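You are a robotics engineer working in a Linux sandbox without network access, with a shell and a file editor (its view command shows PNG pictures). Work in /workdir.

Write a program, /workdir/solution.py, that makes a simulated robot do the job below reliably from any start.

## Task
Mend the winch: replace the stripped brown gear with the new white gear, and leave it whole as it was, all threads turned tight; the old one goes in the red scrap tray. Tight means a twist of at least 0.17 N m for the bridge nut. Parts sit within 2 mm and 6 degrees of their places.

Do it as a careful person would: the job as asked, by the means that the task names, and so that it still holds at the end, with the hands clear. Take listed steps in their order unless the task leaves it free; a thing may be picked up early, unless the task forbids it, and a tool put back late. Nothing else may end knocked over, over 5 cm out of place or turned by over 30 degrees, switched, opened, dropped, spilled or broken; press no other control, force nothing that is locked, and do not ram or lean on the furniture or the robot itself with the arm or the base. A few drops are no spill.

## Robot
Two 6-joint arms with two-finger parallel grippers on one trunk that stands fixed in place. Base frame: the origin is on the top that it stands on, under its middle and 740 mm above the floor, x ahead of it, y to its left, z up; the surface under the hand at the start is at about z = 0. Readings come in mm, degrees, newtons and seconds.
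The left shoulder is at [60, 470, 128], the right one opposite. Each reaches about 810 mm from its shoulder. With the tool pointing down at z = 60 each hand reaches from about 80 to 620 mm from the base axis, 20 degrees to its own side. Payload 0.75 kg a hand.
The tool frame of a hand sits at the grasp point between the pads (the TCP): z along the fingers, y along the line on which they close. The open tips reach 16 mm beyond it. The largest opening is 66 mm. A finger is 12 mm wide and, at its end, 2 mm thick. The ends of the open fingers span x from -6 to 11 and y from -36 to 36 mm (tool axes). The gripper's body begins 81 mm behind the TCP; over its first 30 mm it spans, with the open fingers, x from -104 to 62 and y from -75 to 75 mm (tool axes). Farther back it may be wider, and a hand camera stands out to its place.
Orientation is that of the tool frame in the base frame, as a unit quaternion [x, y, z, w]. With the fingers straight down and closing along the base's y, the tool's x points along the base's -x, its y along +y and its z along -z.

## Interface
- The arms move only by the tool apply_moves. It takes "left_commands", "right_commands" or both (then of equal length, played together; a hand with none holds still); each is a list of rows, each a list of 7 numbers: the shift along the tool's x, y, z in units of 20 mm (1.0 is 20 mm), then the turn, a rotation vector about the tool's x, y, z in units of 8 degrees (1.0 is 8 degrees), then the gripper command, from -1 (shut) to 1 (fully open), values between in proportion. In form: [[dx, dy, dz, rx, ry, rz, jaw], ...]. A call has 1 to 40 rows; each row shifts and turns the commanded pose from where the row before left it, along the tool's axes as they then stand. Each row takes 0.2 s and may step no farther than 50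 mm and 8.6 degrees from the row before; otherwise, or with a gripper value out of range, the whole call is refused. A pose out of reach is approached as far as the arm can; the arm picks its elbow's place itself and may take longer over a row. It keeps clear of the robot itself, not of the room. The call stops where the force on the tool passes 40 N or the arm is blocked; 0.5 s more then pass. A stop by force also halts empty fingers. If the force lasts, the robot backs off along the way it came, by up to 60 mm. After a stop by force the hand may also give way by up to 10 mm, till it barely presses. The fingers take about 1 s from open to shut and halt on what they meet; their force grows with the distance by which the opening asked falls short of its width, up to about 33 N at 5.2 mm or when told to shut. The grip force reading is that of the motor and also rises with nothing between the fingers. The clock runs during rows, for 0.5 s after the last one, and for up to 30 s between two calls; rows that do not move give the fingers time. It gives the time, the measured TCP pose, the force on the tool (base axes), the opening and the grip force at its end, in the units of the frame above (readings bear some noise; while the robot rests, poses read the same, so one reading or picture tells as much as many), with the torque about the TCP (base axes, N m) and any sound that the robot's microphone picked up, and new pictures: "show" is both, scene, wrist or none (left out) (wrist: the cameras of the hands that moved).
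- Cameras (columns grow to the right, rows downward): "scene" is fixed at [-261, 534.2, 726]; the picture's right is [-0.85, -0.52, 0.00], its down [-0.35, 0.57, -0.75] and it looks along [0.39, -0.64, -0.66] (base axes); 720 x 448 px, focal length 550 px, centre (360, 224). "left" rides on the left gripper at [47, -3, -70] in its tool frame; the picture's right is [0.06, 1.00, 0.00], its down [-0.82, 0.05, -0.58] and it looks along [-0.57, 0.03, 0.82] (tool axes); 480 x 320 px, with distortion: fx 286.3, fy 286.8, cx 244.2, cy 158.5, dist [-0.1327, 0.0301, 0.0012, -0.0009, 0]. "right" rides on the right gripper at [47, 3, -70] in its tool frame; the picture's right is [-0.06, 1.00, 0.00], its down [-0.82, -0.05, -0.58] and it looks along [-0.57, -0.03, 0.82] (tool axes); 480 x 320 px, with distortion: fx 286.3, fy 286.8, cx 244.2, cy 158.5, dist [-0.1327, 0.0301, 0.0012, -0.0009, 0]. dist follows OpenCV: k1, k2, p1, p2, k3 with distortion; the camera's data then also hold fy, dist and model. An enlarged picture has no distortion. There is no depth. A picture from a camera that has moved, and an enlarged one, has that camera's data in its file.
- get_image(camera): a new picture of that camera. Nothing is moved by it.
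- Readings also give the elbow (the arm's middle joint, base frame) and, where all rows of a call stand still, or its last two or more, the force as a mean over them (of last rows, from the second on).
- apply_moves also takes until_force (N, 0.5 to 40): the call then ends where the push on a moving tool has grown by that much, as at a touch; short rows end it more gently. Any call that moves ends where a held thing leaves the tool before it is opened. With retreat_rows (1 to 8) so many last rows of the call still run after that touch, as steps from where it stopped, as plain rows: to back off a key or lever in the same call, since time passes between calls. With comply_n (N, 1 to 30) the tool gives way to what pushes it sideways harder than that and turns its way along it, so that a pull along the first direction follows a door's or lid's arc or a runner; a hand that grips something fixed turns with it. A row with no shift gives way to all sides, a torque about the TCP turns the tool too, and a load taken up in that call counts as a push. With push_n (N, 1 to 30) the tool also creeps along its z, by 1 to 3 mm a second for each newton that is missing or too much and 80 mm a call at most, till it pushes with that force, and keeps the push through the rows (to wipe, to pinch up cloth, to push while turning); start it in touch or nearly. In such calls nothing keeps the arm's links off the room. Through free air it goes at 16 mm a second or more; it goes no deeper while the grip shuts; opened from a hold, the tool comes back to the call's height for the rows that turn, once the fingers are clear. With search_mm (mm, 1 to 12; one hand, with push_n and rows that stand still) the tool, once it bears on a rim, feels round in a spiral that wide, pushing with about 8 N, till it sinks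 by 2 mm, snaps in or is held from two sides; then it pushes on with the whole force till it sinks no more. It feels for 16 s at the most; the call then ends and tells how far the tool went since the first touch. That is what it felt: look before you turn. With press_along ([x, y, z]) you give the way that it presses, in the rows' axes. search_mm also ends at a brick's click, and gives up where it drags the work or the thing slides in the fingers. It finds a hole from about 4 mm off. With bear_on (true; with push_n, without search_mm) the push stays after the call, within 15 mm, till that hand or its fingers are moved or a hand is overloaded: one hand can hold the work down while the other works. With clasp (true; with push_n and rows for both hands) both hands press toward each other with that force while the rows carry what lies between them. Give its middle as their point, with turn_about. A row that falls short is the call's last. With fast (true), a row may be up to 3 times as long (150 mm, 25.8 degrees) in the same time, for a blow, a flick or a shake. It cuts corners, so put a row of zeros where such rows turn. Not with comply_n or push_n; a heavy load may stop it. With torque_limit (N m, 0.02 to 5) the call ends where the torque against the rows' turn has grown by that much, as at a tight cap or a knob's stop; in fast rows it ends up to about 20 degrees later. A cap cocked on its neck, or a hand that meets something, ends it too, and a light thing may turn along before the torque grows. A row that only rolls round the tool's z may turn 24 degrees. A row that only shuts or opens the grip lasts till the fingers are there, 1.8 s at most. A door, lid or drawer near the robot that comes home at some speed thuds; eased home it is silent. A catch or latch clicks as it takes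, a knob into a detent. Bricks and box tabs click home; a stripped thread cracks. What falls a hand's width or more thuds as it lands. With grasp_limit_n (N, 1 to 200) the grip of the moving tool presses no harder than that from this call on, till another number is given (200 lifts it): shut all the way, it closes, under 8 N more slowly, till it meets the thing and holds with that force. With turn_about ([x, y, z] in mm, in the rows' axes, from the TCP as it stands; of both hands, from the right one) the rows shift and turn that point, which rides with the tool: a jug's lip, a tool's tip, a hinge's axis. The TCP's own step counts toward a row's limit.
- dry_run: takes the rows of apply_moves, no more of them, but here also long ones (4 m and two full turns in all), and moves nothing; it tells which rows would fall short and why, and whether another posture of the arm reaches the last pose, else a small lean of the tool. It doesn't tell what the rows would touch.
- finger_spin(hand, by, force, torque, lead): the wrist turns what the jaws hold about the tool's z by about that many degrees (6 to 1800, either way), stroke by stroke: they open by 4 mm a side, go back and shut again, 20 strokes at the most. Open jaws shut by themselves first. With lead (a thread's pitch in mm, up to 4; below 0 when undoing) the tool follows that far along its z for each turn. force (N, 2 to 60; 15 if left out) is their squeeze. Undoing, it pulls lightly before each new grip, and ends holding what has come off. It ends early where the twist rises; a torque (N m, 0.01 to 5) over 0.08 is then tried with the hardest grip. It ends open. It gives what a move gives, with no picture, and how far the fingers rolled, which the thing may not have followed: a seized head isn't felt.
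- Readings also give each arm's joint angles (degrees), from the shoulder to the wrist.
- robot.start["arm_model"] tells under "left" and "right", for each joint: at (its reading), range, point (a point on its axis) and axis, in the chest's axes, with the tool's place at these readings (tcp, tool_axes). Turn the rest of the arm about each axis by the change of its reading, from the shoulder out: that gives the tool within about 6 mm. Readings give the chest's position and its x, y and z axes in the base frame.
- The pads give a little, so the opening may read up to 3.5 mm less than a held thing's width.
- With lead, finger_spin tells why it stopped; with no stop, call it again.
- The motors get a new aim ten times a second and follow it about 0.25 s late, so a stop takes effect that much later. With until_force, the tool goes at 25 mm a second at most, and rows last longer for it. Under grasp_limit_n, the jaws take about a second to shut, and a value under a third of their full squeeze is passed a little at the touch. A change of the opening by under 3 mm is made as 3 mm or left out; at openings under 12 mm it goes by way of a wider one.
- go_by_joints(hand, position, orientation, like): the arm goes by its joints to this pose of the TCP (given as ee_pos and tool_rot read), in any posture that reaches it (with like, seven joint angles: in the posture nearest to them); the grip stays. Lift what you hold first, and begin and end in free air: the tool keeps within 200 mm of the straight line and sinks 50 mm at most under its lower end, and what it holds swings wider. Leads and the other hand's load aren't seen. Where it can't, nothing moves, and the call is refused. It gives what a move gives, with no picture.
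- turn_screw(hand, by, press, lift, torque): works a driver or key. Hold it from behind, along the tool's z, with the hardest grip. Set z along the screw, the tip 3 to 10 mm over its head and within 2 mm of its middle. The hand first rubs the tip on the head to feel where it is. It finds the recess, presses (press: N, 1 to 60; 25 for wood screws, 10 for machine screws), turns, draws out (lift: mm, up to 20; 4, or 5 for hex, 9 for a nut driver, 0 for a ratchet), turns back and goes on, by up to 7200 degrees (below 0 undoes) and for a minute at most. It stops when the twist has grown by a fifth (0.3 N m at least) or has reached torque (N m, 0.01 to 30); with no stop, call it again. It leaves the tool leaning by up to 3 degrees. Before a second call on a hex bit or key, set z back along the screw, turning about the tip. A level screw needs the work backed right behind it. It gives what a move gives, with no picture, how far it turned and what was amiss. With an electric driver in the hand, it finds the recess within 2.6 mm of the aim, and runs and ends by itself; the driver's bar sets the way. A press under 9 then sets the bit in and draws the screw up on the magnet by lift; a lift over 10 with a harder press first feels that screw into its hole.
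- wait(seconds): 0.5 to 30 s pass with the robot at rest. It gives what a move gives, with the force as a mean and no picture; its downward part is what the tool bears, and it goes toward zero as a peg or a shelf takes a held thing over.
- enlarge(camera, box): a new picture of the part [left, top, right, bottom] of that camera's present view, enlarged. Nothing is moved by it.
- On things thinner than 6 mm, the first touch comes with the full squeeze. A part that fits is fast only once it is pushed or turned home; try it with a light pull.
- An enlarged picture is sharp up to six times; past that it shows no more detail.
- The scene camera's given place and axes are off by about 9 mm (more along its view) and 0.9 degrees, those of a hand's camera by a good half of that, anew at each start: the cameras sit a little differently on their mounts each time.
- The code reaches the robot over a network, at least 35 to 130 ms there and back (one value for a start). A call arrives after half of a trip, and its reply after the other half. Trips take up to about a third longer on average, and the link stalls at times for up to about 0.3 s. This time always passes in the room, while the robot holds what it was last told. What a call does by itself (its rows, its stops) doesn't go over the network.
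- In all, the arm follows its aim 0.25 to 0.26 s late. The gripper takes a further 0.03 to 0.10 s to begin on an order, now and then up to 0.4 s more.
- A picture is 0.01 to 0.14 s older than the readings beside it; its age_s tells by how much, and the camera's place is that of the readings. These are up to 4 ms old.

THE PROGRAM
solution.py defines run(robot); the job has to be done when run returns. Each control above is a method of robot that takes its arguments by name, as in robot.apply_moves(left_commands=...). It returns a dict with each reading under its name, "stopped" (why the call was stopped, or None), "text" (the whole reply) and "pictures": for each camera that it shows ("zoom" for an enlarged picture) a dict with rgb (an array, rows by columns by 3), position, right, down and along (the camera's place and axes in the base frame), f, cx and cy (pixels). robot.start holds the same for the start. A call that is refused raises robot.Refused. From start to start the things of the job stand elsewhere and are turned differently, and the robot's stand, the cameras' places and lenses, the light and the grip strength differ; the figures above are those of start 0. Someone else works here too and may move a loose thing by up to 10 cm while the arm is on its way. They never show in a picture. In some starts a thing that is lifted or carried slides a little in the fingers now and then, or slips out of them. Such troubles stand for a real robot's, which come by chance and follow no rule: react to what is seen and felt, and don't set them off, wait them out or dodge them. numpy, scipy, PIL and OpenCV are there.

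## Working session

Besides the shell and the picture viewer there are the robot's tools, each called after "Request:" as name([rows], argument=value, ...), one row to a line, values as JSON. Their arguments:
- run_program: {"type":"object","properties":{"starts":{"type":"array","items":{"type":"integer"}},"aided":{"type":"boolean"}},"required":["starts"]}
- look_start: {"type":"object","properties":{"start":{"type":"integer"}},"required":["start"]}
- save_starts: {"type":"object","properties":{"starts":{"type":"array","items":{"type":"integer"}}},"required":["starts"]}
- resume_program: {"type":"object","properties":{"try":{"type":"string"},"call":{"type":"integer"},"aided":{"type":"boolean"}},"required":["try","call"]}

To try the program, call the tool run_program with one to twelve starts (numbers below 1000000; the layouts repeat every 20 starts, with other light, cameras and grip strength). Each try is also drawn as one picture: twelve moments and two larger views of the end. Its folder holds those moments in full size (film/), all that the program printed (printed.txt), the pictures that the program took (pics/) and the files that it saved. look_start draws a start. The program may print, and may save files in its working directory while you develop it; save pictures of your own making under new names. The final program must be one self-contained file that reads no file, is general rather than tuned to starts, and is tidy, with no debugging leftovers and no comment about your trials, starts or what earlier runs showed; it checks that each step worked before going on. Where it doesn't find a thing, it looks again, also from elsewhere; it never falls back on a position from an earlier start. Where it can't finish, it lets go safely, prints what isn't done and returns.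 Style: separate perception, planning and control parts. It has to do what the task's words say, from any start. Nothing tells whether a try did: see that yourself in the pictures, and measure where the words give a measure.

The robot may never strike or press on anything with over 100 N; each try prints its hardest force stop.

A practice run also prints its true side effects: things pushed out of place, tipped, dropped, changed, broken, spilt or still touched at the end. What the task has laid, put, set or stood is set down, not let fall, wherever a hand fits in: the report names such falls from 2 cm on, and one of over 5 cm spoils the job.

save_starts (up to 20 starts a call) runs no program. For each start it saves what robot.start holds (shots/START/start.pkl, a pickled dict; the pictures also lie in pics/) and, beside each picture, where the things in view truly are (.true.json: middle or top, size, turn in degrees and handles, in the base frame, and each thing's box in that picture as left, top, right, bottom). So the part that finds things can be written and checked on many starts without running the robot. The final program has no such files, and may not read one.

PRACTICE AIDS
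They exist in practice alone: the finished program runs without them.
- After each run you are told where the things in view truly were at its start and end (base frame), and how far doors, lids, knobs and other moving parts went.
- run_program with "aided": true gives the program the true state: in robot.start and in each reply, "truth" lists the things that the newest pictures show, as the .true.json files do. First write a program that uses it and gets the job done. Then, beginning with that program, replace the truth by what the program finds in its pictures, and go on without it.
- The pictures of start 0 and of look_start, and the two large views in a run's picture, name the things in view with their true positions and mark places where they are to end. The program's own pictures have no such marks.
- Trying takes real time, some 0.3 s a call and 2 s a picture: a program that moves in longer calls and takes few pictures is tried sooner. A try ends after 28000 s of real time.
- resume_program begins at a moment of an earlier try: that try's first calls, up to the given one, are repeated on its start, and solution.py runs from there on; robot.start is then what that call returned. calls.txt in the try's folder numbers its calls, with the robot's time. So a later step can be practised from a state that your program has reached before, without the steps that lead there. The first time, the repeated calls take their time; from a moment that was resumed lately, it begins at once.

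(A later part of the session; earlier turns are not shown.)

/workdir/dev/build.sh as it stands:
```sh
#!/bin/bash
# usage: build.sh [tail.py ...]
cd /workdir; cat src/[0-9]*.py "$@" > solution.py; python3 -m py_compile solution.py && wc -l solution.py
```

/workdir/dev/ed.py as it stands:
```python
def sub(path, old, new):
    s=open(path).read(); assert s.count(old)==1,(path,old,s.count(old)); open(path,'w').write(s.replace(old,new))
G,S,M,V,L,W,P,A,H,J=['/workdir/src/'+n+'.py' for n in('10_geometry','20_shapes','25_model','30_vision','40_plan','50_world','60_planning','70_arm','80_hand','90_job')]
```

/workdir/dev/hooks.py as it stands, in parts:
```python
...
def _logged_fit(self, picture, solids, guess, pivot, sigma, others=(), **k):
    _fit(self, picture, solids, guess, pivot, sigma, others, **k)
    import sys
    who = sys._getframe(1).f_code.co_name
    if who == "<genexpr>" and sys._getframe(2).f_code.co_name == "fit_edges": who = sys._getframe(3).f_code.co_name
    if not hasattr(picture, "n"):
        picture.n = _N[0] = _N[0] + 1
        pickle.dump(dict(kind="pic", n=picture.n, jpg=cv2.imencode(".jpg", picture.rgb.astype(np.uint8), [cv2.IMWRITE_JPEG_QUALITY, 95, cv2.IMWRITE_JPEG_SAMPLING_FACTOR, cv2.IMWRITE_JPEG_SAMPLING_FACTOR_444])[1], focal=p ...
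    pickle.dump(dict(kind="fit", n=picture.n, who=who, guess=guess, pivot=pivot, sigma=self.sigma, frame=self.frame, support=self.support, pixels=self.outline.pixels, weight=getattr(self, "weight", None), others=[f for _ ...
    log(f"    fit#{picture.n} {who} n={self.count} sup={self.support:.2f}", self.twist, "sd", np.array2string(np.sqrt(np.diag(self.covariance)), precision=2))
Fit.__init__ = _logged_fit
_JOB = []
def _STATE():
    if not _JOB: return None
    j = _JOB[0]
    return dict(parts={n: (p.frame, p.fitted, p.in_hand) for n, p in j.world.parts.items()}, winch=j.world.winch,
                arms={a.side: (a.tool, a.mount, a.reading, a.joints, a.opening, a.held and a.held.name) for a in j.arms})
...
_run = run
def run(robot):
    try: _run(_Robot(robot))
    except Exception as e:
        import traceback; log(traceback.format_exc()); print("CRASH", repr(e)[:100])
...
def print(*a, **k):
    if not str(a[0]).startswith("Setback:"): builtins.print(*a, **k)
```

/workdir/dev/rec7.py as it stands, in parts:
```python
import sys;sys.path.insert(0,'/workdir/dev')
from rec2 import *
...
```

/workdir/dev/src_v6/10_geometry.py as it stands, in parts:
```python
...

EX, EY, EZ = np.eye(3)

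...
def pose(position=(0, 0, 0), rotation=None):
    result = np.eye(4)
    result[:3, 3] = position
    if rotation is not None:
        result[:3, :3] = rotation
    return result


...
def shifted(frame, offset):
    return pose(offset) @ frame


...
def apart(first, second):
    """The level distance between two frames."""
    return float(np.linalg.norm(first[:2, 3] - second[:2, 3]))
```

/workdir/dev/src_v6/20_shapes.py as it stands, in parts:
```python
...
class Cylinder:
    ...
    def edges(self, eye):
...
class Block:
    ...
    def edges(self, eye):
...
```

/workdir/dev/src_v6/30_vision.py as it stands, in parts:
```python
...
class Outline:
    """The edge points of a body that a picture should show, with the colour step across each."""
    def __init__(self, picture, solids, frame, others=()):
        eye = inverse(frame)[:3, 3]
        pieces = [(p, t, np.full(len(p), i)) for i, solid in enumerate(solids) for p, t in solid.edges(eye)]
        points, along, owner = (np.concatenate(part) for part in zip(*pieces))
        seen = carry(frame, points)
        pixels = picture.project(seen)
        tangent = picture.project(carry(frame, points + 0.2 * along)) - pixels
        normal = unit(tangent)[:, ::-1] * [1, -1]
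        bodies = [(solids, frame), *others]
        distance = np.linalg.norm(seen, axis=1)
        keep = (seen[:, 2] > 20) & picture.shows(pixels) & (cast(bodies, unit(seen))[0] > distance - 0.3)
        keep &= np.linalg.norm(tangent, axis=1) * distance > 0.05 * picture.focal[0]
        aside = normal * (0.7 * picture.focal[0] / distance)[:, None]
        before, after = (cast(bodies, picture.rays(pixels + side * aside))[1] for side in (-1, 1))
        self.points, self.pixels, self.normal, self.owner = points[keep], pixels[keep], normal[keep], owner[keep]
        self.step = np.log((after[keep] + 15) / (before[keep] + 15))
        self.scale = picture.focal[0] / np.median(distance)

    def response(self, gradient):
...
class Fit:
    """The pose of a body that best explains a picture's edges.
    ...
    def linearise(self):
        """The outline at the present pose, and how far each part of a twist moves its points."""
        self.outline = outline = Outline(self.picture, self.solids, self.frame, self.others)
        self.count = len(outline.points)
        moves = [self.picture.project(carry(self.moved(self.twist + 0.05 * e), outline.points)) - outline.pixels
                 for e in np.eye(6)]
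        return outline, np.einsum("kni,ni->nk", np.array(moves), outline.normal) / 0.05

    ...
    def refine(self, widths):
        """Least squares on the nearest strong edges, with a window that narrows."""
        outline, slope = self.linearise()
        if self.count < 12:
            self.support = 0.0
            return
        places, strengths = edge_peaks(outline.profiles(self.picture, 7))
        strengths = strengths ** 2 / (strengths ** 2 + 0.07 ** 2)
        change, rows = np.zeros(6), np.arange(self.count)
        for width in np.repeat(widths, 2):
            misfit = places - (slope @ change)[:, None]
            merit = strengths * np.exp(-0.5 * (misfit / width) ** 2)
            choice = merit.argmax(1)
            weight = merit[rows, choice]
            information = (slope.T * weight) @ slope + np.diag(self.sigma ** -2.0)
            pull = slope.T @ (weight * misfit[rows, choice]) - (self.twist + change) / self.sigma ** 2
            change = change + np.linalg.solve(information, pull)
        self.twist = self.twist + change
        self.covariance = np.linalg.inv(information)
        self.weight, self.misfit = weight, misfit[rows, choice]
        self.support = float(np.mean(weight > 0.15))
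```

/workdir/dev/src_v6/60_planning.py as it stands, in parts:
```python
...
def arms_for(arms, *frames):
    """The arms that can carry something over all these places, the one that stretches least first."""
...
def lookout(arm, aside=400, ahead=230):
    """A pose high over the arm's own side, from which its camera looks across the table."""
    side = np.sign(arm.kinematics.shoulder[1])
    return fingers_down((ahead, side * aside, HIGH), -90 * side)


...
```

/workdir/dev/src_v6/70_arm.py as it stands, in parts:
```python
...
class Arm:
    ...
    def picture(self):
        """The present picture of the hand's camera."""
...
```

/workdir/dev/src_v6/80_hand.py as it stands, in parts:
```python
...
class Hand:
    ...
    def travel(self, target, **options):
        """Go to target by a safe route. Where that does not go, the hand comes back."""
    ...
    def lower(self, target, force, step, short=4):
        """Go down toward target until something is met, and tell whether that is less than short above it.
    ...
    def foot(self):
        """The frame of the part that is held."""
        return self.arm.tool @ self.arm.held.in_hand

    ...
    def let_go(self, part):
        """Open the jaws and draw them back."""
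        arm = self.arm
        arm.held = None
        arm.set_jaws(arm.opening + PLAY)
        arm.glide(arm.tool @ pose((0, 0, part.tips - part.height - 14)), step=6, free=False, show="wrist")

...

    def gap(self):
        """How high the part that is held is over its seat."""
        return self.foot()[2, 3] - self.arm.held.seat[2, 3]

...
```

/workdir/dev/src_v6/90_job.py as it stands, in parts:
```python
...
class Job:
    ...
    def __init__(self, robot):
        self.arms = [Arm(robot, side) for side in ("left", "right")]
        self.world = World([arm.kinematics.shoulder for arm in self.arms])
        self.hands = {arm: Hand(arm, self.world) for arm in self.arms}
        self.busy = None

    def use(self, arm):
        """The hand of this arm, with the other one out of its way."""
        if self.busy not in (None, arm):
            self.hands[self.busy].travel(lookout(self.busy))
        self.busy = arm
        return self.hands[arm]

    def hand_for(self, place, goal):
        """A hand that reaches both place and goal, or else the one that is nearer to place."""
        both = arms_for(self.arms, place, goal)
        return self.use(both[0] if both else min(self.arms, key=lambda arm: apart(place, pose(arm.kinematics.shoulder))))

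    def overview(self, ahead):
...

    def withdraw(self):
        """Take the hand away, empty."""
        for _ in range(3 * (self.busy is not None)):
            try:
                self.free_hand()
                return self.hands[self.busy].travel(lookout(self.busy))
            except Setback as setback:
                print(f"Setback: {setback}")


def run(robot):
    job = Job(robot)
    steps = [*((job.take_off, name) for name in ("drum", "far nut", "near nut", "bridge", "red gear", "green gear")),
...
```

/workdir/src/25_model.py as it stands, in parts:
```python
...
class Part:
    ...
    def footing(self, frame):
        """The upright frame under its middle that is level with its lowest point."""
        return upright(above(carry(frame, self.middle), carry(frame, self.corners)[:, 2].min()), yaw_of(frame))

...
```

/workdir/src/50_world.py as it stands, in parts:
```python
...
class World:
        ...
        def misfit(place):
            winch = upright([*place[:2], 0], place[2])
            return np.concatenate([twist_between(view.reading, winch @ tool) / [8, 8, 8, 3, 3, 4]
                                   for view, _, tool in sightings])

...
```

```bash
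cd /workdir; cat > /tmp/e6.py <<'E'
import sys;sys.path.insert(0,'/workdir/dev')
from ed import *
sub(G,"EX, EY, EZ = np.eye(3)","EX, EZ = np.eye(3)[[0, 2]]")
sub(V,'''        pieces = [(p, t, np.full(len(p), i)) for i, solid in enumerate(solids) for p, t in solid.edges(eye)]
        points, along, owner = (np.concatenate(part) for part in zip(*pieces))
''','''        points, along = map(np.concatenate, zip(*(edge for solid in solids for edge in solid.edges(eye))))
''')
sub(V,"self.points, self.pixels, self.normal, self.owner = points[keep], pixels[keep], normal[keep], owner[keep]","self.points, self.pixels, self.normal = points[keep], pixels[keep], normal[keep]")
sub(V,"        self.scale = picture.focal[0] / np.median(distance)\n","")
sub(V,"self.outline = outline = Outline(","outline = Outline(")
sub(V,"        self.weight, self.misfit = weight, misfit[rows, choice]\n","")
sub(J,'''        both = arms_for(self.arms, place, goal)
        return self.use(both[0] if both else min(self.arms, key=lambda arm: apart(place, pose(arm.kinematics.shoulder))))
''','''        nearer = min(self.arms, key=lambda arm: apart(place, pose(arm.kinematics.shoulder)))
        return self.use([*arms_for(self.arms, place, goal), nearer][0])
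''')
sub(J,"        self.busy = None\n","        self.busy = self.arms[0]\n")
sub(J,"if self.busy not in (None, arm):","if self.busy is not arm:")
s=open(J).read()
a=s.index('    def withdraw(self):');b=s.index('def run(robot):')
s=s[:a]+'''    def withdraw(self):
        """Take the hand away, empty."""
        hand = self.hands[self.busy]
        for release in (self.free_hand, self.free_hand, hand.lay_down):
            try:
                release()
                return hand.travel(lookout(hand.arm))
            except (Setback, hand.arm.robot.Refused) as reason:
                print(f"Setback: {reason}")


'''+s[b:]
open(J,'w').write(s)
sub(H,'''    def gap(self):''','''    def lay_down(self):
        """Lower whatever is held until it rests on what is under it, and let go."""
        part = self.arm.held
        if part:
            self.lower(shifted(self.arm.tool, -(part.footing(self.foot())[2, 3] + 10) * EZ), 5, 3)
            self.let_go(part)

    def gap(self):''')
sub('/workdir/dev/hooks.py',"pixels=self.outline.pixels, weight=getattr(self, \"weight\", None)","pixels=self._pixels, weight=None")
sub('/workdir/dev/hooks.py',"Fit.__init__ = _logged_fit\n","""Fit.__init__ = _logged_fit
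_linearise = Fit.linearise
def _kept_linearise(self):
    r = _linearise(self); self._pixels = r[0].pixels; return r
Fit.linearise = _kept_linearise
""")
E
python3 /tmp/e6.py; dev/build.sh; python3 /tmp/unused.py; grep -n "EY" dev/hooks.py dev/t_tort.py; dev/build.sh dev/hooks.py dev/t_tort.py
```

```text
1976 solution.py
unused ['__init__', '_']
edges {'eye'}
2150 solution.py
```

Request:
run_program(starts=[185,186,187,188,189,190], aided=true)

```text
start 185: the program ran to its end; ended at 1897 s after 721 calls; force stops 0; side effects: none; picture: runs/041_start185/film.png
truly, at the start (base frame, mm): white gear middle [441.0, -161.0, 20.0], turned -76.0 degrees; green gear middle [335.0, -50.0, 56.0], turned -90.0 degrees; red gear middle [335.0, -90.0, 72.0], turned -90.0 degrees; bearing bridge middle [335.0, -50.0, 76.0], turned -90.0 degrees; winch drum middle [335.0, -90.0, 92.0], turned -90.0 degrees; bridge nut middle [335.0, 36.0, 87.0], turned -90.0 degrees; bridge nut middle [335.0, -136.0, 87.0], turned -90.0 degrees; stripped brown gear middle [335.0, -10.0, 51.0], turned -90.0 degrees; scrap tray top [396.0, 258.0, 4.0], turned -88.0 degrees; red scrap tray middle [396.0, 258.0, 14.0], turned -88.0 degrees; leaflet middle [625.0, -43.0, 133.0], turned -94.0 degrees
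truly, at the end (base frame, mm): white gear middle [340.0, -235.0, 20.0], turned -115.0 degrees; green gear middle [237.0, -88.0, 15.0], turned -125.0 degrees; red gear middle [256.0, -333.0, 21.0], turned -25.0 degrees; bearing bridge middle [76.0, -218.0, 4.0], turned -90.0 degrees; winch drum middle [127.0, -251.0, 11.0], turned 75.0 degrees; bridge nut middle [256.0, 153.0, 8.0], turned 10.0 degrees; bridge nut middle [265.0, -257.0, 8.0], turned 17.0 degrees; stripped brown gear middle [397.0, 257.0, 24.0], turned -55.0 degrees; scrap tray top [396.0, 258.0, 4.0], turned -88.0 degrees; red scrap tray middle [396.0, 258.0, 14.0], turned -88.0 degrees

start 186: the program ran to its end; ended at 1077 s after 379 calls; force stops 0; side effects: none; picture: runs/041_start186/film.png
truly, at the start (base frame, mm): white gear middle [1.0, -214.0, 20.0], turned 123.0 degrees; green gear middle [135.0, -100.0, 56.0], turned -90.0 degrees; red gear middle [135.0, -140.0, 72.0], turned -90.0 degrees; bearing bridge middle [135.0, -100.0, 76.0], turned -90.0 degrees; winch drum middle [135.0, -140.0, 92.0], turned -90.0 degrees; bridge nut middle [135.0, -14.0, 87.0], turned -90.0 degrees; bridge nut middle [135.0, -186.0, 87.0], turned -90.0 degrees; stripped brown gear middle [135.0, -60.0, 51.0], turned -90.0 degrees; scrap tray top [157.0, 195.0, 4.0], turned -122.0 degrees; red scrap tray middle [157.0, 195.0, 14.0], turned -122.0 degrees
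truly, at the end (base frame, mm): white gear middle [1.0, -214.0, 20.0], turned 123.0 degrees; green gear middle [135.0, -100.0, 56.0], turned -92.0 degrees; red gear middle [135.0, -140.0, 72.0], turned -91.0 degrees; bearing bridge middle [337.0, -403.0, 4.0], turned -60.0 degrees; winch drum middle [246.0, -358.0, 11.0], turned 30.0 degrees; bridge nut middle [52.0, -168.0, 8.0], turned -70.0 degrees; bridge nut middle [69.0, -237.0, 8.0], turned 162.0 degrees; stripped brown gear middle [135.0, -60.0, 51.0], turned -90.0 degrees; scrap tray top [157.0, 195.0, 4.0], turned -122.0 degrees; red scrap tray middle [157.0, 195.0, 14.0], turned -122.0 degrees
FAILED the step with the bridge does not work

start 187: the program ran to its end; ended at 2373 s after 799 calls; force stops 0; side effects: none; picture: runs/041_start187/film.png
truly, at the start (base frame, mm): white gear middle [395.0, -193.0, 20.0], turned -81.0 degrees; green gear middle [285.0, -50.0, 56.0], turned -90.0 degrees; red gear middle [285.0, -90.0, 72.0], turned -90.0 degrees; bearing bridge middle [285.0, -50.0, 76.0], turned -90.0 degrees; winch drum middle [285.0, -90.0, 92.0], turned -90.0 degrees; bridge nut middle [285.0, 36.0, 87.0], turned -90.0 degrees; bridge nut middle [285.0, -136.0, 87.0], turned -90.0 degrees; stripped brown gear middle [285.0, -10.0, 51.0], turned -90.0 degrees; scrap tray top [365.0, 261.0, 4.0], turned -90.0 degrees; leaflet middle [579.0, 38.0, 133.0], turned -95.0 degrees; red scrap tray middle [365.0, 261.0, 14.0], turned -90.0 degrees
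truly, at the end (base frame, mm): white gear middle [52.0, -162.0, 20.0], turned 78.0 degrees; green gear middle [261.0, -346.0, 15.0], turned -171.0 degrees; red gear middle [326.0, -269.0, 21.0], turned -124.0 degrees; bearing bridge middle [130.0, -194.0, 4.0], turned -120.0 degrees; winch drum middle [201.0, -247.0, 11.0], turned 123.0 degrees; bridge nut middle [221.0, 160.0, 8.0], turned 11.0 degrees; bridge nut middle [247.0, -270.0, 8.0], turned 149.0 degrees; stripped brown gear middle [368.0, 258.0, 24.0], turned -33.0 degrees; scrap tray top [365.0, 261.0, 4.0], turned -90.0 degrees; red scrap tray middle [365.0, 261.0, 14.0], turned -90.0 degrees

start 188: the program ran to its end; ended at 4323 s after 1188 calls; force stops 0; side effects: none; picture: runs/041_start188/film.png
truly, at the start (base frame, mm): white gear middle [351.0, -141.0, 20.0], turned 80.0 degrees; green gear middle [235.0, -100.0, 56.0], turned -90.0 degrees; red gear middle [235.0, -140.0, 72.0], turned -90.0 degrees; bearing bridge middle [235.0, -100.0, 76.0], turned -90.0 degrees; winch drum middle [235.0, -140.0, 92.0], turned -90.0 degrees; bridge nut middle [235.0, -14.0, 87.0], turned -90.0 degrees; bridge nut middle [235.0, -186.0, 87.0], turned -90.0 degrees; stripped brown gear middle [235.0, -60.0, 51.0], turned -90.0 degrees; scrap tray top [231.0, 119.0, 4.0], turned 27.0 degrees; leaflet middle [510.0, -191.0, 133.0], turned -88.0 degrees; red scrap tray middle [231.0, 119.0, 14.0], turned 27.0 degrees
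truly, at the end (base frame, mm): white gear middle [71.0, 27.0, 17.0], turned 179.0 degrees; green gear middle [168.0, -247.0, 15.0], turned -4.0 degrees; red gear middle [104.0, -197.0, 21.0], turned -91.0 degrees; bearing bridge middle [292.0, -408.0, 4.0], turned 0.0 degrees; winch drum middle [81.0, -256.0, 11.0], turned 135.0 degrees; bridge nut middle [-49.0, -23.0, 12.0], turned 104.0 degrees; bridge nut middle [273.0, -355.0, 8.0], turned -8.0 degrees; stripped brown gear middle [230.0, 115.0, 24.0], turned -86.0 degrees; scrap tray top [231.0, 119.0, 4.0], turned 27.0 degrees; red scrap tray middle [231.0, 119.0, 14.0], turned 27.0 degrees; leaflet middle [521.0, -187.0, 133.0], turned -91.0 degrees
FAILED the step with the white gear does not work

start 189: the program ran to its end; ended at 1659 s after 664 calls; force stops 0; side effects: none; picture: runs/041_start189/film.png
truly, at the start (base frame, mm): white gear middle [302.0, 43.0, 20.0], turned 116.0 degrees; green gear middle [185.0, -50.0, 56.0], turned -90.0 degrees; red gear middle [185.0, -90.0, 72.0], turned -90.0 degrees; bearing bridge middle [185.0, -50.0, 76.0], turned -90.0 degrees; winch drum middle [185.0, -90.0, 92.0], turned -90.0 degrees; bridge nut middle [185.0, 36.0, 87.0], turned -90.0 degrees; bridge nut middle [185.0, -136.0, 87.0], turned -90.0 degrees; stripped brown gear middle [185.0, -10.0, 51.0], turned -90.0 degrees; scrap tray top [96.0, 150.0, 4.0], turned 48.0 degrees; leaflet middle [470.0, -25.0, 133.0], turned -92.0 degrees; red scrap tray middle [96.0, 150.0, 14.0], turned 48.0 degrees
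truly, at the end (base frame, mm): white gear middle [200.0, 255.0, 20.0], turned -168.0 degrees; green gear middle [161.0, -224.0, 15.0], turned -122.0 degrees; red gear middle [251.0, -335.0, 21.0], turned -82.0 degrees; bearing bridge middle [42.0, -182.0, 4.0], turned -119.0 degrees; winch drum middle [93.0, -244.0, 11.0], turned -80.0 degrees; bridge nut middle [236.0, 177.0, 8.0], turned 172.0 degrees; bridge nut middle [201.0, -275.0, 8.0], turned 6.0 degrees; stripped brown gear middle [101.0, 155.0, 24.0], turned -85.0 degrees; scrap tray top [96.0, 150.0, 4.0], turned 48.0 degrees; red scrap tray middle [96.0, 150.0, 14.0], turned 48.0 degrees

start 190: the program ran to its end; ended at 1820 s after 734 calls; force stops 4, the hardest at 49 N; side effects: none; picture: runs/041_start190/film.png
truly, at the start (base frame, mm): white gear middle [141.0, -173.0, 20.0], turned 2.0 degrees; green gear middle [285.0, -100.0, 56.0], turned -90.0 degrees; red gear middle [285.0, -140.0, 72.0], turned -90.0 degrees; bearing bridge middle [285.0, -100.0, 76.0], turned -90.0 degrees; winch drum middle [285.0, -140.0, 92.0], turned -90.0 degrees; bridge nut middle [285.0, -14.0, 87.0], turned -90.0 degrees; bridge nut middle [285.0, -186.0, 87.0], turned -90.0 degrees; stripped brown gear middle [285.0, -60.0, 51.0], turned -90.0 degrees; scrap tray top [357.0, 138.0, 4.0], turned -77.0 degrees; leaflet middle [594.0, -33.0, 133.0], turned -86.0 degrees; red scrap tray middle [357.0, 138.0, 14.0], turned -77.0 degrees
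truly, at the end (base frame, mm): white gear middle [201.0, -136.0, 20.0], turned -154.0 degrees; green gear middle [376.0, -261.0, 15.0], turned 10.0 degrees; red gear middle [283.0, -384.0, 21.0], turned 95.0 degrees; bearing bridge middle [73.0, -227.0, 4.0], turned -60.0 degrees; winch drum middle [175.0, -257.0, 11.0], turned 43.0 degrees; bridge nut middle [160.0, -97.0, 8.0], turned -78.0 degrees; bridge nut middle [244.0, -317.0, 8.0], turned 23.0 degrees; stripped brown gear middle [360.0, 133.0, 24.0], turned -73.0 degrees; scrap tray top [357.0, 138.0, 4.0], turned -77.0 degrees; red scrap tray middle [357.0, 138.0, 14.0], turned -77.0 degrees
```

```bash
cd /workdir; ls; ls runs | tail -15; for s in 186 188 190; do echo == $s; grep -E "SETBACK|DROP" runs/041_start$s/log.txt | uniq -c | cut -c1-220; done
```

```text
__pycache__
dev
pics
runs
shots
solution.py
src
start0
040_start176
040_start177
040_start178
040_start179
040_start180
040_start181
040_start182
040_start183
040_start184
041_start185
041_start186
041_start187
041_start188
041_start189
041_start190
== 186
      1 DROP off drum [ 201.3 -253.9   20.1] [ 11.4 -29.4]
      1 SETBACK slipped out
      1 SETBACK the drum is not seen where it should be
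      1 DROP off near nut [  83.  -114.6   24.5] [ 0. -2.]
      1 SETBACK slipped out
      1 SETBACK the hand does not come to rest on its mark
      1 SETBACK the fingers meet something at the near nut
      1 SETBACK the near nut is not seen where it should be
      1 SETBACK the hand does not come to rest on its mark
      1 DROP off bridge [ 168.8 -153.6   59.9] [ 0.  -0.2]
      1 SETBACK slipped out
      1 SETBACK the bridge does not come to stand where it should
      6 SETBACK the hand cannot get at the bridge
      1 SETBACK the step with the bridge does not work
== 188
      1 DROP off drum [ 160.2 -197.3   31.4] [0.  3.4]
      1 SETBACK slipped out
      1 DROP off near nut [158.3 -86.1  30.9] [-13.2   9.2]
      1 SETBACK slipped out
      1 SETBACK the near nut is not seen where it should be
      1 DROP off bridge [ 204.8 -118.9   60.7] [ 0.  -1.1]
      1 SETBACK slipped out
      1 SETBACK the bridge does not come to stand where it should
      1 DROP off bridge [ 253.  -197.6   49.5] [ 0.  -3.1]
      1 SETBACK slipped out
      1 DROP off red gear [ 108.6 -172.     9.4] [-3.6 11. ]
      1 SETBACK slipped out
      1 DROP off red gear [ 185.4 -153.1   34.7] [ 0.  -2.5]
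      1 SETBACK slipped out
      1 SETBACK the red gear is not seen where it should be
      1 DROP off green gear [ 172.7 -235.1    5.1] [ 0.  -1.1]
      1 SETBACK slipped out
      1 DROP off green gear [ 212.1 -150.2   27.3] [ 2.9 -8. ]
      1 SETBACK slipped out
      1 DROP off white gear [219.7 -64.1  25.9] [ 0.  -2.8]
      1 SETBACK slipped out
      1 DROP off white gear [171.3 -74.1   9.6] [ -9.8 -24.2]
      1 SETBACK slipped out
      1 SETBACK the white gear is not found
      1 SETBACK the hand does not come to rest on its mark
      2 SETBACK the white gear is not found
      1 SETBACK the hand does not come to rest on its mark
      2 SETBACK the white gear is not found
      1 SETBACK the step with the white gear does not work
== 190
      1 DROP off drum [ 242.1 -192.6   46.2] [0. 3.]
      1 SETBACK slipped out
      1 SETBACK the drum is not seen where it should be
      1 DROP off near nut [180.6 -87.1  10.6] [ 0.  -3.5]
      1 SETBACK slipped out
      1 SETBACK the near nut is not seen where it should be
      1 DROP off bridge [ 108.7 -191.8   13.2] 0
      1 SETBACK slipped out
      1 DROP off bridge [  97.6 -197.3    9.6] 0
      1 SETBACK slipped out
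      1 DROP off red gear [ 289.8 -223.2   34. ] [ 0.  -1.4]
      1 SETBACK slipped out
      1 DROP off red gear [ 289.9 -349.9    7.5] [ 5.8 26.1]
      1 SETBACK slipped out
      1 SETBACK the green gear slipped out of the fingers
      2 SETBACK the fingers meet something at the green gear
      1 SETBACK the hand does not come to rest on its mark
      1 SETBACK the green gear is not seen where it should be
      1 DROP off green gear [ 331.6 -176.9   21.9] [ 0.  -1.4]
      1 SETBACK slipped out
      1 DROP off green gear [ 353.2 -215.4   12.1] [ 0.  -0.4]
      1 SETBACK slipped out
      1 SETBACK the white gear is not seen where it should be
      1 DROP off white gear [ 244.  -104.4   14.1] [0.  1.7]
      1 SETBACK slipped out
      1 DROP off white gear [271.4 -78.7  24.3] [7.7 0.3]
      1 SETBACK slipped out
```

```bash
cd /workdir; ls runs/041_start186; grep -n -E "SETBACK|DROP" runs/041_start186/log.txt | cut -c1-200; cat runs/041_start186/printed.txt | tail -20 | cut -c1-250; cat dev/plan1.py; wc -l src/*
```

```text
calls.txt
cp_drop_drum.pkl
cp_drop_near_nut.pkl
cp_setback236.pkl
cp_setback253.pkl
cp_setback266.pkl
cp_setback275.pkl
cp_setback293.pkl
cp_setback338.pkl
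cp_setback354.pkl
cp_setback363.pkl
cp_setback366.pkl
cp_setback369.pkl
cp_setback372.pkl
cp_setback375.pkl
cp_setback378.pkl
cp_setback38.pkl
cp_setback58.pkl
cp_survey.pkl
cp_take_off_bridge.pkl
cp_take_off_drum.pkl
cp_take_off_far_nut.pkl
cp_take_off_near_nut.pkl
film
film.png
fits.pkl
follow.pkl
log.txt
pics
printed.txt
solution.py
views.pkl
198:DROP off drum [ 201.3 -253.9   20.1] [ 11.4 -29.4]
201:SETBACK slipped out
348:SETBACK the drum is not seen where it should be
803:DROP off near nut [  83.  -114.6   24.5] [ 0. -2.]
806:SETBACK slipped out
907:SETBACK the hand does not come to rest on its mark
1009:SETBACK the fingers meet something at the near nut
1102:SETBACK the near nut is not seen where it should be
1204:SETBACK the hand does not come to rest on its mark
1409:DROP off bridge [ 168.8 -153.6   59.9] [ 0.  -0.2]
1416:SETBACK slipped out
1525:SETBACK the bridge does not come to stand where it should
1599:SETBACK the hand cannot get at the bridge
1652:SETBACK the hand cannot get at the bridge
1705:SETBACK the hand cannot get at the bridge
1758:SETBACK the hand cannot get at the bridge
1811:SETBACK the hand cannot get at the bridge
1864:SETBACK the hand cannot get at the bridge
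1866:SETBACK the step with the bridge does not work
FAILED the step with the bridge does not work
"""plan all parkings of a run offline"""
import sys;sys.path.insert(0,'/workdir/dev')
from off import *
import time
exec(open('/workdir/src/90_job.py').read())
S0=pickle.load(open(sorted(glob.glob('/workdir/shots/*/start.pkl'))[0],'rb'))
def job_of(cp):
    class R: start=dict(S0)
    R.start.update(cp['start'])
    job=Job(R);job.world.__dict__.update(cp['world'])
    for n,p in cp['parts'].items():
        for k in ('frame','fitted','gripped','in_hand'):setattr(job.world.parts[n],k,p[k])
    for a,(plain,error,held) in zip(job.arms,cp['arms']):
        a.__dict__.update(plain);a.error.__dict__.update(error[0]);a.lag.__dict__.update(error[1])
    return job
def survey_views(run,job):
    V=[]
    for d in pickle.load(open(f'/workdir/runs/{run}/views.pkl','rb')):
        v=View.__new__(View);v.arm=[a for a in job.arms if a.side==d['side']][0];v.picture=picture(Picture,d);v.reading,v.jacobian,v.held,v.classes=d['reading'],d['jacobian'],[],None;V.append(v)
    return V
def plan(run):
    job=job_of(checkpoint(run,'survey'));w=job.world;w.map_table(survey_views(run,job));out=[];t0=time.time();hard=0
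    def pick(p,goal):
        arms=arms_for(job.arms,p.frame,goal) or arms_for(job.arms,p.frame);arm=arms[0];pl=Planner(w,arm,p)
        if p.threaded and p.fitted:
            lo,hi=pl.stroke();g=Grasp(p,lo);out.append(f'stroke{hi-lo:.0f}')
        else:g=pl.grasp(goal)
        c=pl.awkwardness(g.tool(),g.width)
        if c>6:out.append(f'!grasp {p.name} {c:.0f}')
        p.in_hand=inverse(g.tool())@p.frame;p.fitted=False;return arm
    def park(p,arm,arms,near):
        pl=Planner(w,arm,p);r=pl.resting_place(arms,near);y,c=pl.best_yaw(r);p.frame=r
        sp=max(np.linalg.norm(r[:2,3]-a.kinematics.shoulder[:2]) for a in arms)
        if c>6 or len(arms)>1 or sp>470:out.append(f'{"H " if len(arms)>1 else ""}{p.name[:6]}{r[:2,3].round().astype(int).tolist()} s{sp:.0f} c{c:.0f}')
    def fetch(p,goal):
        arm=pick(p,goal)
        if not arms_for([arm],goal):park(p,arm,job.arms,goal);arm=pick(p,goal);assert arms_for([arm],goal)
        return arm
    for n in ("drum", "far nut", "near nut", "bridge", "red gear", "green gear"):
        p=w.parts[n];arm=fetch(p,w.seat(p));park(p,arm,[arm],w.seat(p))
    snap={n:p.frame for n,p in w.parts.items()}
    im=np.dstack([w.bare*120,np.clip(w.relief(None)*4,0,255),np.clip(3.5*(25-w.tall_gap),0,255)]).astype(np.uint8)[::-1,::-1]
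    p=w.parts['brown gear'];arm=fetch(p,w.tray);c=Planner(w,arm,p).best_yaw(shifted(w.tray,4*EZ))[1];p.frame=w.tray
    if c>6:out.append(f'!tray {c:.0f}')
    for n in ("white gear", "green gear", "red gear", "bridge","near nut","far nut","drum"):
        p=w.parts[n];arm=fetch(p,w.seat(p));c=Planner(w,arm,p).best_yaw(w.seat(p),True)[1];p.frame,p.fitted=w.seat(p),True
        if c>6:out.append(f'!seat {n} {c:.0f}')
    return f"{run[-3:]} {w.winch[:2,3].round().astype(int)} {time.time()-t0:.0f}s "+'; '.join(o for o in out if o!='stroke240'),im
if __name__=='__main__':
    from multiprocessing import Pool
    runs=[r.split('/')[-1] for r in sorted(glob.glob('/workdir/runs/026*'))+sorted(glob.glob('/workdir/runs/028*'))][:20]
    R=Pool(2).map(plan,runs)
    for r in R:print(r[0])
    ims=[np.ascontiguousarray(r[1][:-30,40:-40]) for r in R]
    cv2.imwrite('/workdir/pics/m.png',cv2.resize(np.vstack([np.hstack(ims[i:i+4]) for i in range(0,20,4)]),None,fx=.8,fy=.8,interpolation=cv2.INTER_AREA))
   93 src/10_geometry.py
  123 src/20_shapes.py
  158 src/25_model.py
  211 src/30_vision.py
  181 src/40_plan.py
  237 src/50_world.py
  190 src/60_planning.py
  294 src/70_arm.py
  326 src/80_hand.py
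  163 src/90_job.py
 1976 total
```

```bash
cd /workdir; cat src/90_job.py
```

```text
# ============================================================================
# The job
# ============================================================================

class Job:
    """The steps of the repair, with the hands taking turns."""

    TRIES, LOOKOUTS = 12, (230, 310, 160)

    def __init__(self, robot):
        self.arms = [Arm(robot, side) for side in ("left", "right")]
        self.world = World([arm.kinematics.shoulder for arm in self.arms])
        self.hands = {arm: Hand(arm, self.world) for arm in self.arms}
        self.busy = self.arms[0]

    def use(self, arm):
        """The hand of this arm, with the other one out of its way."""
        if self.busy is not arm:
            self.hands[self.busy].travel(lookout(self.busy))
        self.busy = arm
        return self.hands[arm]

    def hand_for(self, place, goal):
        """A hand that reaches both place and goal, or else the one that is nearer to place."""
        nearer = min(self.arms, key=lambda arm: apart(place, pose(arm.kinematics.shoulder)))
        return self.use([*arms_for(self.arms, place, goal), nearer][0])

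    def overview(self, ahead):
        """Views of the whole table from both hands."""
        views = []
        for arm in self.arms:
            hand, own = self.use(arm), []
            for aside in (400, 260, 120):
                own.append(hand.view_from(lookout(arm, aside, ahead)))
                if not arm.calibrated:
                    self.world.calibrate(arm)
            if arm.table_tone is None:
                arm.table_tone = table_tone([view.picture for view in own])
            views += own
        return views

    def survey(self):
        """Find the winch, the tray, the free table and the new gear."""
        world, views = self.world, []
        for arm in sorted(self.arms, key=lambda arm: abs(arm.tool[1, 3])):
            world.calibrate(arm)
            arm.glide(fingers_down(lookout(arm)[:3, 3], 0), lookout(arm))
        for ahead in self.LOOKOUTS:
            views += self.overview(ahead)
            if (world.winch is not None or world.find_winch(views)) and world.find_tray(views):
                world.map_table(views)
                return self.locate(world.parts["white gear"], views)
        raise Setback("the winch or the tray is not seen")

    def locate(self, part, views=None):
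        """Look for a part where it is believed to be, and then all over the table."""
        world, believed, tried = self.world, part.frame, []
        if believed is not None and self.inspect(part, believed):
            return
        for ahead in self.LOOKOUTS:
            places = world.likely_places(views or self.overview(ahead), part)
            places = [place for place in places if all(apart(place, other) > 25 for other in tried)][:4]
            if any(self.inspect(part, place) for place in places + [world.seat(part)] * (believed is not None)):
                return
            views, tried = None, tried + places
        raise Setback(f"the {part.name} is not found")

    def inspect(self, part, place):
        try:
            return self.hand_for(place, self.world.seat(part)).inspect(part, place)
        except Setback:
            return False

    def locate_tray(self):
        if not any(self.world.find_tray(self.overview(ahead)) for ahead in self.LOOKOUTS):
            raise Setback("the tray is not seen")

    def park(self, arms, near):
        """Set the part that is held down in reach of these arms. A place where that fails is not tried again."""
        hand, part = self.hands[self.busy], self.busy.held
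        place = hand.planner(part).resting_place(arms, near)
        try:
            hand.set_down(place)
        except Setback:
            if self.busy.held:
                self.world.bare &= gap_to(CELLS, place, part.length, part.breadth) > 10
            raise

    def fetch(self, part, goal):
        """A hand that holds the part squarely and reaches goal. If need be, it is set down and taken anew."""
        for _ in range(4):
            hand = self.hand_for(part.frame, goal)
            hand.pick_up(part, goal)
            reaches = arms_for([hand.arm], goal)
            if reaches and part.square:
                return hand
            self.park(reaches or self.arms, goal)
        raise Setback(f"the {part.name} does not come to lie well in a hand")

    def take_off(self, part):
        seat = self.world.seat(part)
        self.park([self.fetch(part, seat).arm], seat)

    def scrap(self, part):
        self.locate_tray()
        self.fetch(part, self.world.tray).set_down(shifted(self.world.tray, 4 * EZ))
        self.locate_tray()
        if gap_to(part.frame[:3, 3], self.world.tray, *TRAY) > -15:
            raise Setback(f"the {part.name} is not in the tray")

    def put_on(self, part):
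        self.fetch(part, self.world.seat(part)).slide_on()

    def screw_on(self, nut):
        self.fetch(nut, self.world.seat(nut)).screw_on()

    def free_hand(self):
        """Rise, and set down what is still held."""
        self.hands[self.busy].back_off()
        if self.busy.held:
            self.park([self.busy], self.busy.tool)

    def attempt(self, step, part):
        """Do a step; after a setback, find the part anew and do the step again."""
        for count in range(self.TRIES):
            try:
                if count:
                    self.free_hand()
                    self.locate(part)
                return step(part)
            except Setback as setback:
                print(f"Setback: {setback}")
        raise Setback(f"the step with the {part.name} does not work")

    def withdraw(self):
        """Take the hand away, empty."""
        hand = self.hands[self.busy]
        for release in (self.free_hand, self.free_hand, hand.lay_down):
            try:
                release()
                return hand.travel(lookout(hand.arm))
            except (Setback, hand.arm.robot.Refused) as reason:
                print(f"Setback: {reason}")


def run(robot):
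    job = Job(robot)
    steps = [*((job.take_off, name) for name in ("drum", "far nut", "near nut", "bridge", "red gear", "green gear")),
             (job.scrap, "brown gear"),
             *((job.put_on, name) for name in ("white gear", "green gear", "red gear", "bridge")),
             (job.screw_on, "near nut"), (job.screw_on, "far nut"), (job.put_on, "drum")]
    try:
        job.survey()
        while steps:
            job.attempt(steps[0][0], job.world.parts[steps[0][1]])
            steps.pop(0)
        print("The winch is mended.")
    except (Setback, robot.Refused) as reason:
        print(f"Stopped: {reason}")
        print("Not done:", ", ".join(f"{step.__name__.replace('_', ' ')} the {name}" for step, name in steps))
    job.withdraw()
```

```bash
cd /workdir; cat src/60_planning.py
```

```text
# ============================================================================
# Planning: which arm, which way round, and where to put things
# ============================================================================

CRUISE, HIGH, PLAY = 148.0, 320.0, 22.0
MAST, MAST_GAP, SHOULDER_GAP = np.array([-45.0, 0.0]), 175.0, 200.0
ROLLS, PITCHES = (-30.0, 30.0), (-45.0, 35.0)


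class Setback(Exception):
    """A step did not work, and may be tried again."""


def arms_for(arms, *frames):
    """The arms that can carry something over all these places, the one that stretches least first."""
    def stretch(arm, position):
        return arm.stretch(fingers_down(above(position, CRUISE), arm.heading(position)))

    stretches = {arm: max(stretch(arm, frame[:3, 3]) for frame in frames) for arm in arms}
    return sorted((arm for arm in arms if stretches[arm] < arm.STRETCH), key=stretches.get)


def lookout(arm, aside=400, ahead=230):
    """A pose high over the arm's own side, from which its camera looks across the table."""
    side = np.sign(arm.kinematics.shoulder[1])
    return fingers_down((ahead, side * aside, HIGH), -90 * side)


def drawn_in(arm, point):
    """The point, moved along the line from the shoulder until it is clear of the shoulder and the mast."""
    shoulder = arm.kinematics.shoulder[:2]
    span, way, mast = np.linalg.norm(point[:2] - shoulder), unit(point[:2] - shoulder), MAST - shoulder
    overlap_squared = MAST_GAP ** 2 - mast @ mast + (mast @ way) ** 2
    if overlap_squared > 0 and mast @ way > 0:
        span = min(span, mast @ way - np.sqrt(overlap_squared))
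    return above(shoulder + max(span, SHOULDER_GAP) * way, point[2])


def route(arm, target):
    """Poses that lead up, over all that stands on the table, and down to target. A long way is gone upright."""
    def over(frame, point):
        return shifted(frame, point - frame[:3, 3])

    tool, shares = arm.tool, np.linspace(0, 1, 7)
    start, end = (above(frame[:3, 3], max(frame[2, 3], CRUISE)) for frame in (tool, target))
    way = [over(tool, start), over(target, end)]
    first, last = arm.roll_at(tool), arm.roll_at(target)
    if np.linalg.norm(end - start) + abs(last - first) > 90:
        points = [drawn_in(arm, start + share * (end - start)) for share in shares]
        poses = [fingers_down(point, arm.heading(point) + roll)
                 for point, roll in zip(points, first + shares * (last - first))]
        way[1:1] = [over(tool, points[0]), *poses, over(target, points[-1])]
    return [*map(arm.within_reach, way), target]


class Grasp:
    """A way to take hold of a part, with the fingers at a slant to its axis and the camera looking toward yaw.

    along shifts the fingers on a long part, and play is how much wider they open than it is.
    Slanting fingers take a part that has fallen over across its breadth, and rise to keep their tips free.
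    """

    def __init__(self, part, yaw, slant=0.0, along=0.0, play=PLAY):
        across = bool(slant) and not part.standing
        self.part, self.width = part, part.breadth if across else part.width
        lean = turn(unit(np.cross(EZ, part.frame[:3, 2])) * tilt_of(part.frame) * (not part.standing))
        self.axes = pose(rotation=lean) @ fingers_down((0, 0, 0), yaw, 0, slant)
        self.point = part.middle if across else np.array([0, along, part.tips])
        self.reach, self.rise, self.opening = TIP[2] - 5 * bool(slant), 0.0, self.width + play
        self.depth = 8 + (part.breadth / 2 + 5 if across else part.height - part.tips + 10 * bool(slant))
        if slant or not part.standing:
            tips = carry(self.tool(), [(x, y * self.opening / 2, TIP[2]) for x in (-6, 11) for y in (-1, 1)])
            floor = part.footing(part.frame)[2, 3] + max(1.5, (part.tips - 3) * part.standing)
            self.rise = max(floor - tips[:, 2].min(), 0)

    def tool(self, back=0.0):
        """The tool's pose, that far back along the fingers."""
        place = carry(self.part.frame, self.point) + self.rise * EZ
        return shifted(self.axes, place) @ pose((0, 0, -self.reach - back))


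class Planner:
    """Chooses how one arm handles one part, clear of all else that is known."""

    def __init__(self, world, arm, part):
        self.world, self.arm, self.part, self.relief = world, arm, part, world.relief(part)
        self.heights = cv2.GaussianBlur(cv2.dilate(self.relief, np.ones((3, 3))), (0, 0), 0.8)
        self.heights = np.maximum(self.heights, 3.5 * (25 - world.tall_gap))

    def awkwardness(self, tool, opening=None):
        """A cost for a pose of the open hand: how deep it goes into things or the mast, and the arm's strain."""
        points = carry(tool, hand_points(min(opening or self.part.width + PLAY, self.arm.OPEN)))
        clash = (cell_values(self.heights, points) - points[:, 2]).max()
        return max(clash, 0) + 7 * max(mast_depth(points), 0) + self.arm.strain(tool)

    def yaws(self, frame, on_pins=False):
        """The ways that the camera may look at the part: along the bridge or the row of pins, or else any way."""
        if self.part.length or (on_pins and not self.part.threaded):
            return yaw_of(frame) + np.array([90, -90])
        return self.arm.heading(frame[:3, 3]) + np.arange(-165, 166, 15)

    def grasp(self, goal=None):
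        """The best way to take hold of the part, which is to go to goal. Ways that have failed are shunned."""
        part, options = self.part, []
        slants = [0] if part.fitted or part.length else [0, -34, 34] if part.standing else np.arange(-170, 180, 10)
        alongs = [0, -30, 30, -60, 60] if part.length and not part.fitted else [0]
        plays = [PLAY] if part.fitted else [PLAY, PLAY / 2]
        for way in itertools.product(self.yaws(part.frame, part.fitted), slants, alongs, plays):
            grasp, (_, slant, along, play) = Grasp(part, *way), way
            tool = grasp.tool()
            lean = angles_of(tool)[1:]
            if np.array_equal(lean, np.clip(lean, *np.transpose([ROLLS, PITCHES]))):
                cost = self.awkwardness(tool, grasp.opening) + 0.1 * (np.abs(lean).sum() + abs(along))
                cost += 15 * bool(slant) + 0.5 * abs(slant - np.clip(slant, *PITCHES)) + grasp.rise + 4 * (play < PLAY)
                if part.length and goal is not None:
                    cost += 0.3 * self.arm.strain(goal @ inverse(part.frame) @ tool)
                misses = sum(np.linalg.norm(twist_between(tool, other)) < 28 for other in part.missed)
                options.append((cost + 15 * misses, cost, grasp))
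        options = [option for option in options if option[1] < self.arm.TOO_HARD]
        if not options:
            raise Setback(f"the hand cannot get at the {part.name}")
        return min(options, key=lambda option: option[0])[2]

    def stroke(self):
        """The lowest and highest yaw between which the hand can turn a nut."""
        place = carry(self.world.seat(self.part), (0, 0, self.part.tips + TIP[2]))
        yaws = self.arm.heading(place) + np.arange(-160, 161, 10)
        costs = np.array([self.awkwardness(fingers_down(place, yaw)) for yaw in yaws])
        for steps in (24, 20, 16, 12, 8):
            worst = np.array([costs[first:first + steps + 1].max() for first in range(len(yaws) - steps)])
            if worst.min() < costs.min() + 6:
                break
        return yaws[worst.argmin()], yaws[worst.argmin() + steps]

    def vantages(self, frame, yaws):
        """Poses with these yaws from which the hand's camera sees a place from different sides, the best first."""
        ways = ((0, 40, CRUISE, 0), (0, 0, CRUISE, 8), (0, 0, CRUISE + 80, 16), (34, 0, 180, 20), (-20, 20, 170, 20))
        options, chosen = [], {}
        for yaw, (pitch, back, away, cost) in itertools.product(yaws, ways):
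            tool = fingers_down(above(frame[:3, 3], 0), yaw, 0, pitch) @ pose((back, 0, -away))
            options.append((self.awkwardness(tool) + cost, yaw, tool))
        for cost, yaw, tool in sorted(options, key=lambda option: option[0]):
            if cost < 55 and all(abs(wrapped(yaw - other)) > 40 for other in chosen):
                chosen[yaw] = tool
        return list(chosen.values())

    def holding(self, place, yaw):
        """The tool's pose that holds the part on this place, as upright as the hand can hold it."""
        part = self.part
        own_yaw, roll, pitch = angles_of(place @ inverse(part.in_hand))
        tool = fingers_down((0, 0, 0), own_yaw if part.length else yaw, np.clip(roll, *ROLLS), np.clip(pitch, *PITCHES))
        return shifted(tool, place[:3, 3] - part.footing(tool @ part.in_hand)[:3, 3])

    def best_yaw(self, place, on_pins=False):
        """The best way round to hold the part on this place, and its cost."""
        options = [(self.awkwardness(self.holding(place, yaw)), yaw) for yaw in self.yaws(place, on_pins)]
        return min(options)[::-1]

    def resting_place(self, arms, near):
        """A free place on the table for the part that is held, in reach of all these arms.

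        Unless the part is to change hands, it leaves free the strip in the middle where that can be done.
        """
        world, part, options = self.world, self.part, []
        gap = gaps_from(~world.bare | (self.relief > 0))
        spans = [np.linalg.norm(CELLS - arm.kinematics.shoulder[:2], axis=-1) for arm in arms]
        shortfalls = [(1, np.max(spans, 0) - 430), (10, 240 - np.min(spans, 0)), (10, 20 - CELLS[..., 0]),
                      (10, MAST_GAP + 15 - np.linalg.norm(CELLS - MAST, axis=-1)), (5, 140 - world.tall_gap),
                      (6 * (part.tips < 20), 125 - gap_to(CELLS, world.winch, 200, 0))]
        cost = sum(weight * np.maximum(shortfall, 0) for weight, shortfall in shortfalls)
        cost += np.linalg.norm(CELLS - near[:2, 3], axis=-1) + 0.7 * np.max(spans, 0)
        for swing in range(-90, 91, 30) if part.length else [0]:
            yaw = yaw_of(world.winch) + swing
            spine = np.linspace(-0.5, 0.5, 11)[:, None] * part.length * turn(EZ * yaw)[:2, 1]
            room = np.min([cell_values(gap, CELLS + offset) for offset in spine], 0) - part.breadth / 2
            strip = 50 + part.breadth / 2 + abs(spine[0, 1]) - np.abs(CELLS[..., 1])
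            total = cost + 6 * np.maximum(38 - room, 0) + 3 * np.maximum(strip, 0) * (len(arms) == 1) + abs(swing)
            total[(room < 12) | (np.max(spans, 0) > 540)] = np.inf
            for _ in range(2 if part.length else 6):
                cell = np.unravel_index(total.argmin(), total.shape)
                place = upright([*CELLS[cell], 0], yaw)
                if len(arms_for(arms, place)) == len(arms):
                    options.append((total[cell] + 10 * self.best_yaw(place)[1], place))
                total[np.linalg.norm(CELLS - CELLS[cell], axis=-1) < 25] = np.inf
        total, place = min(options, key=lambda option: option[0], default=(np.inf, None))
        if total == np.inf:
            raise Setback(f"there is no room for the {part.name}")
        return place
```

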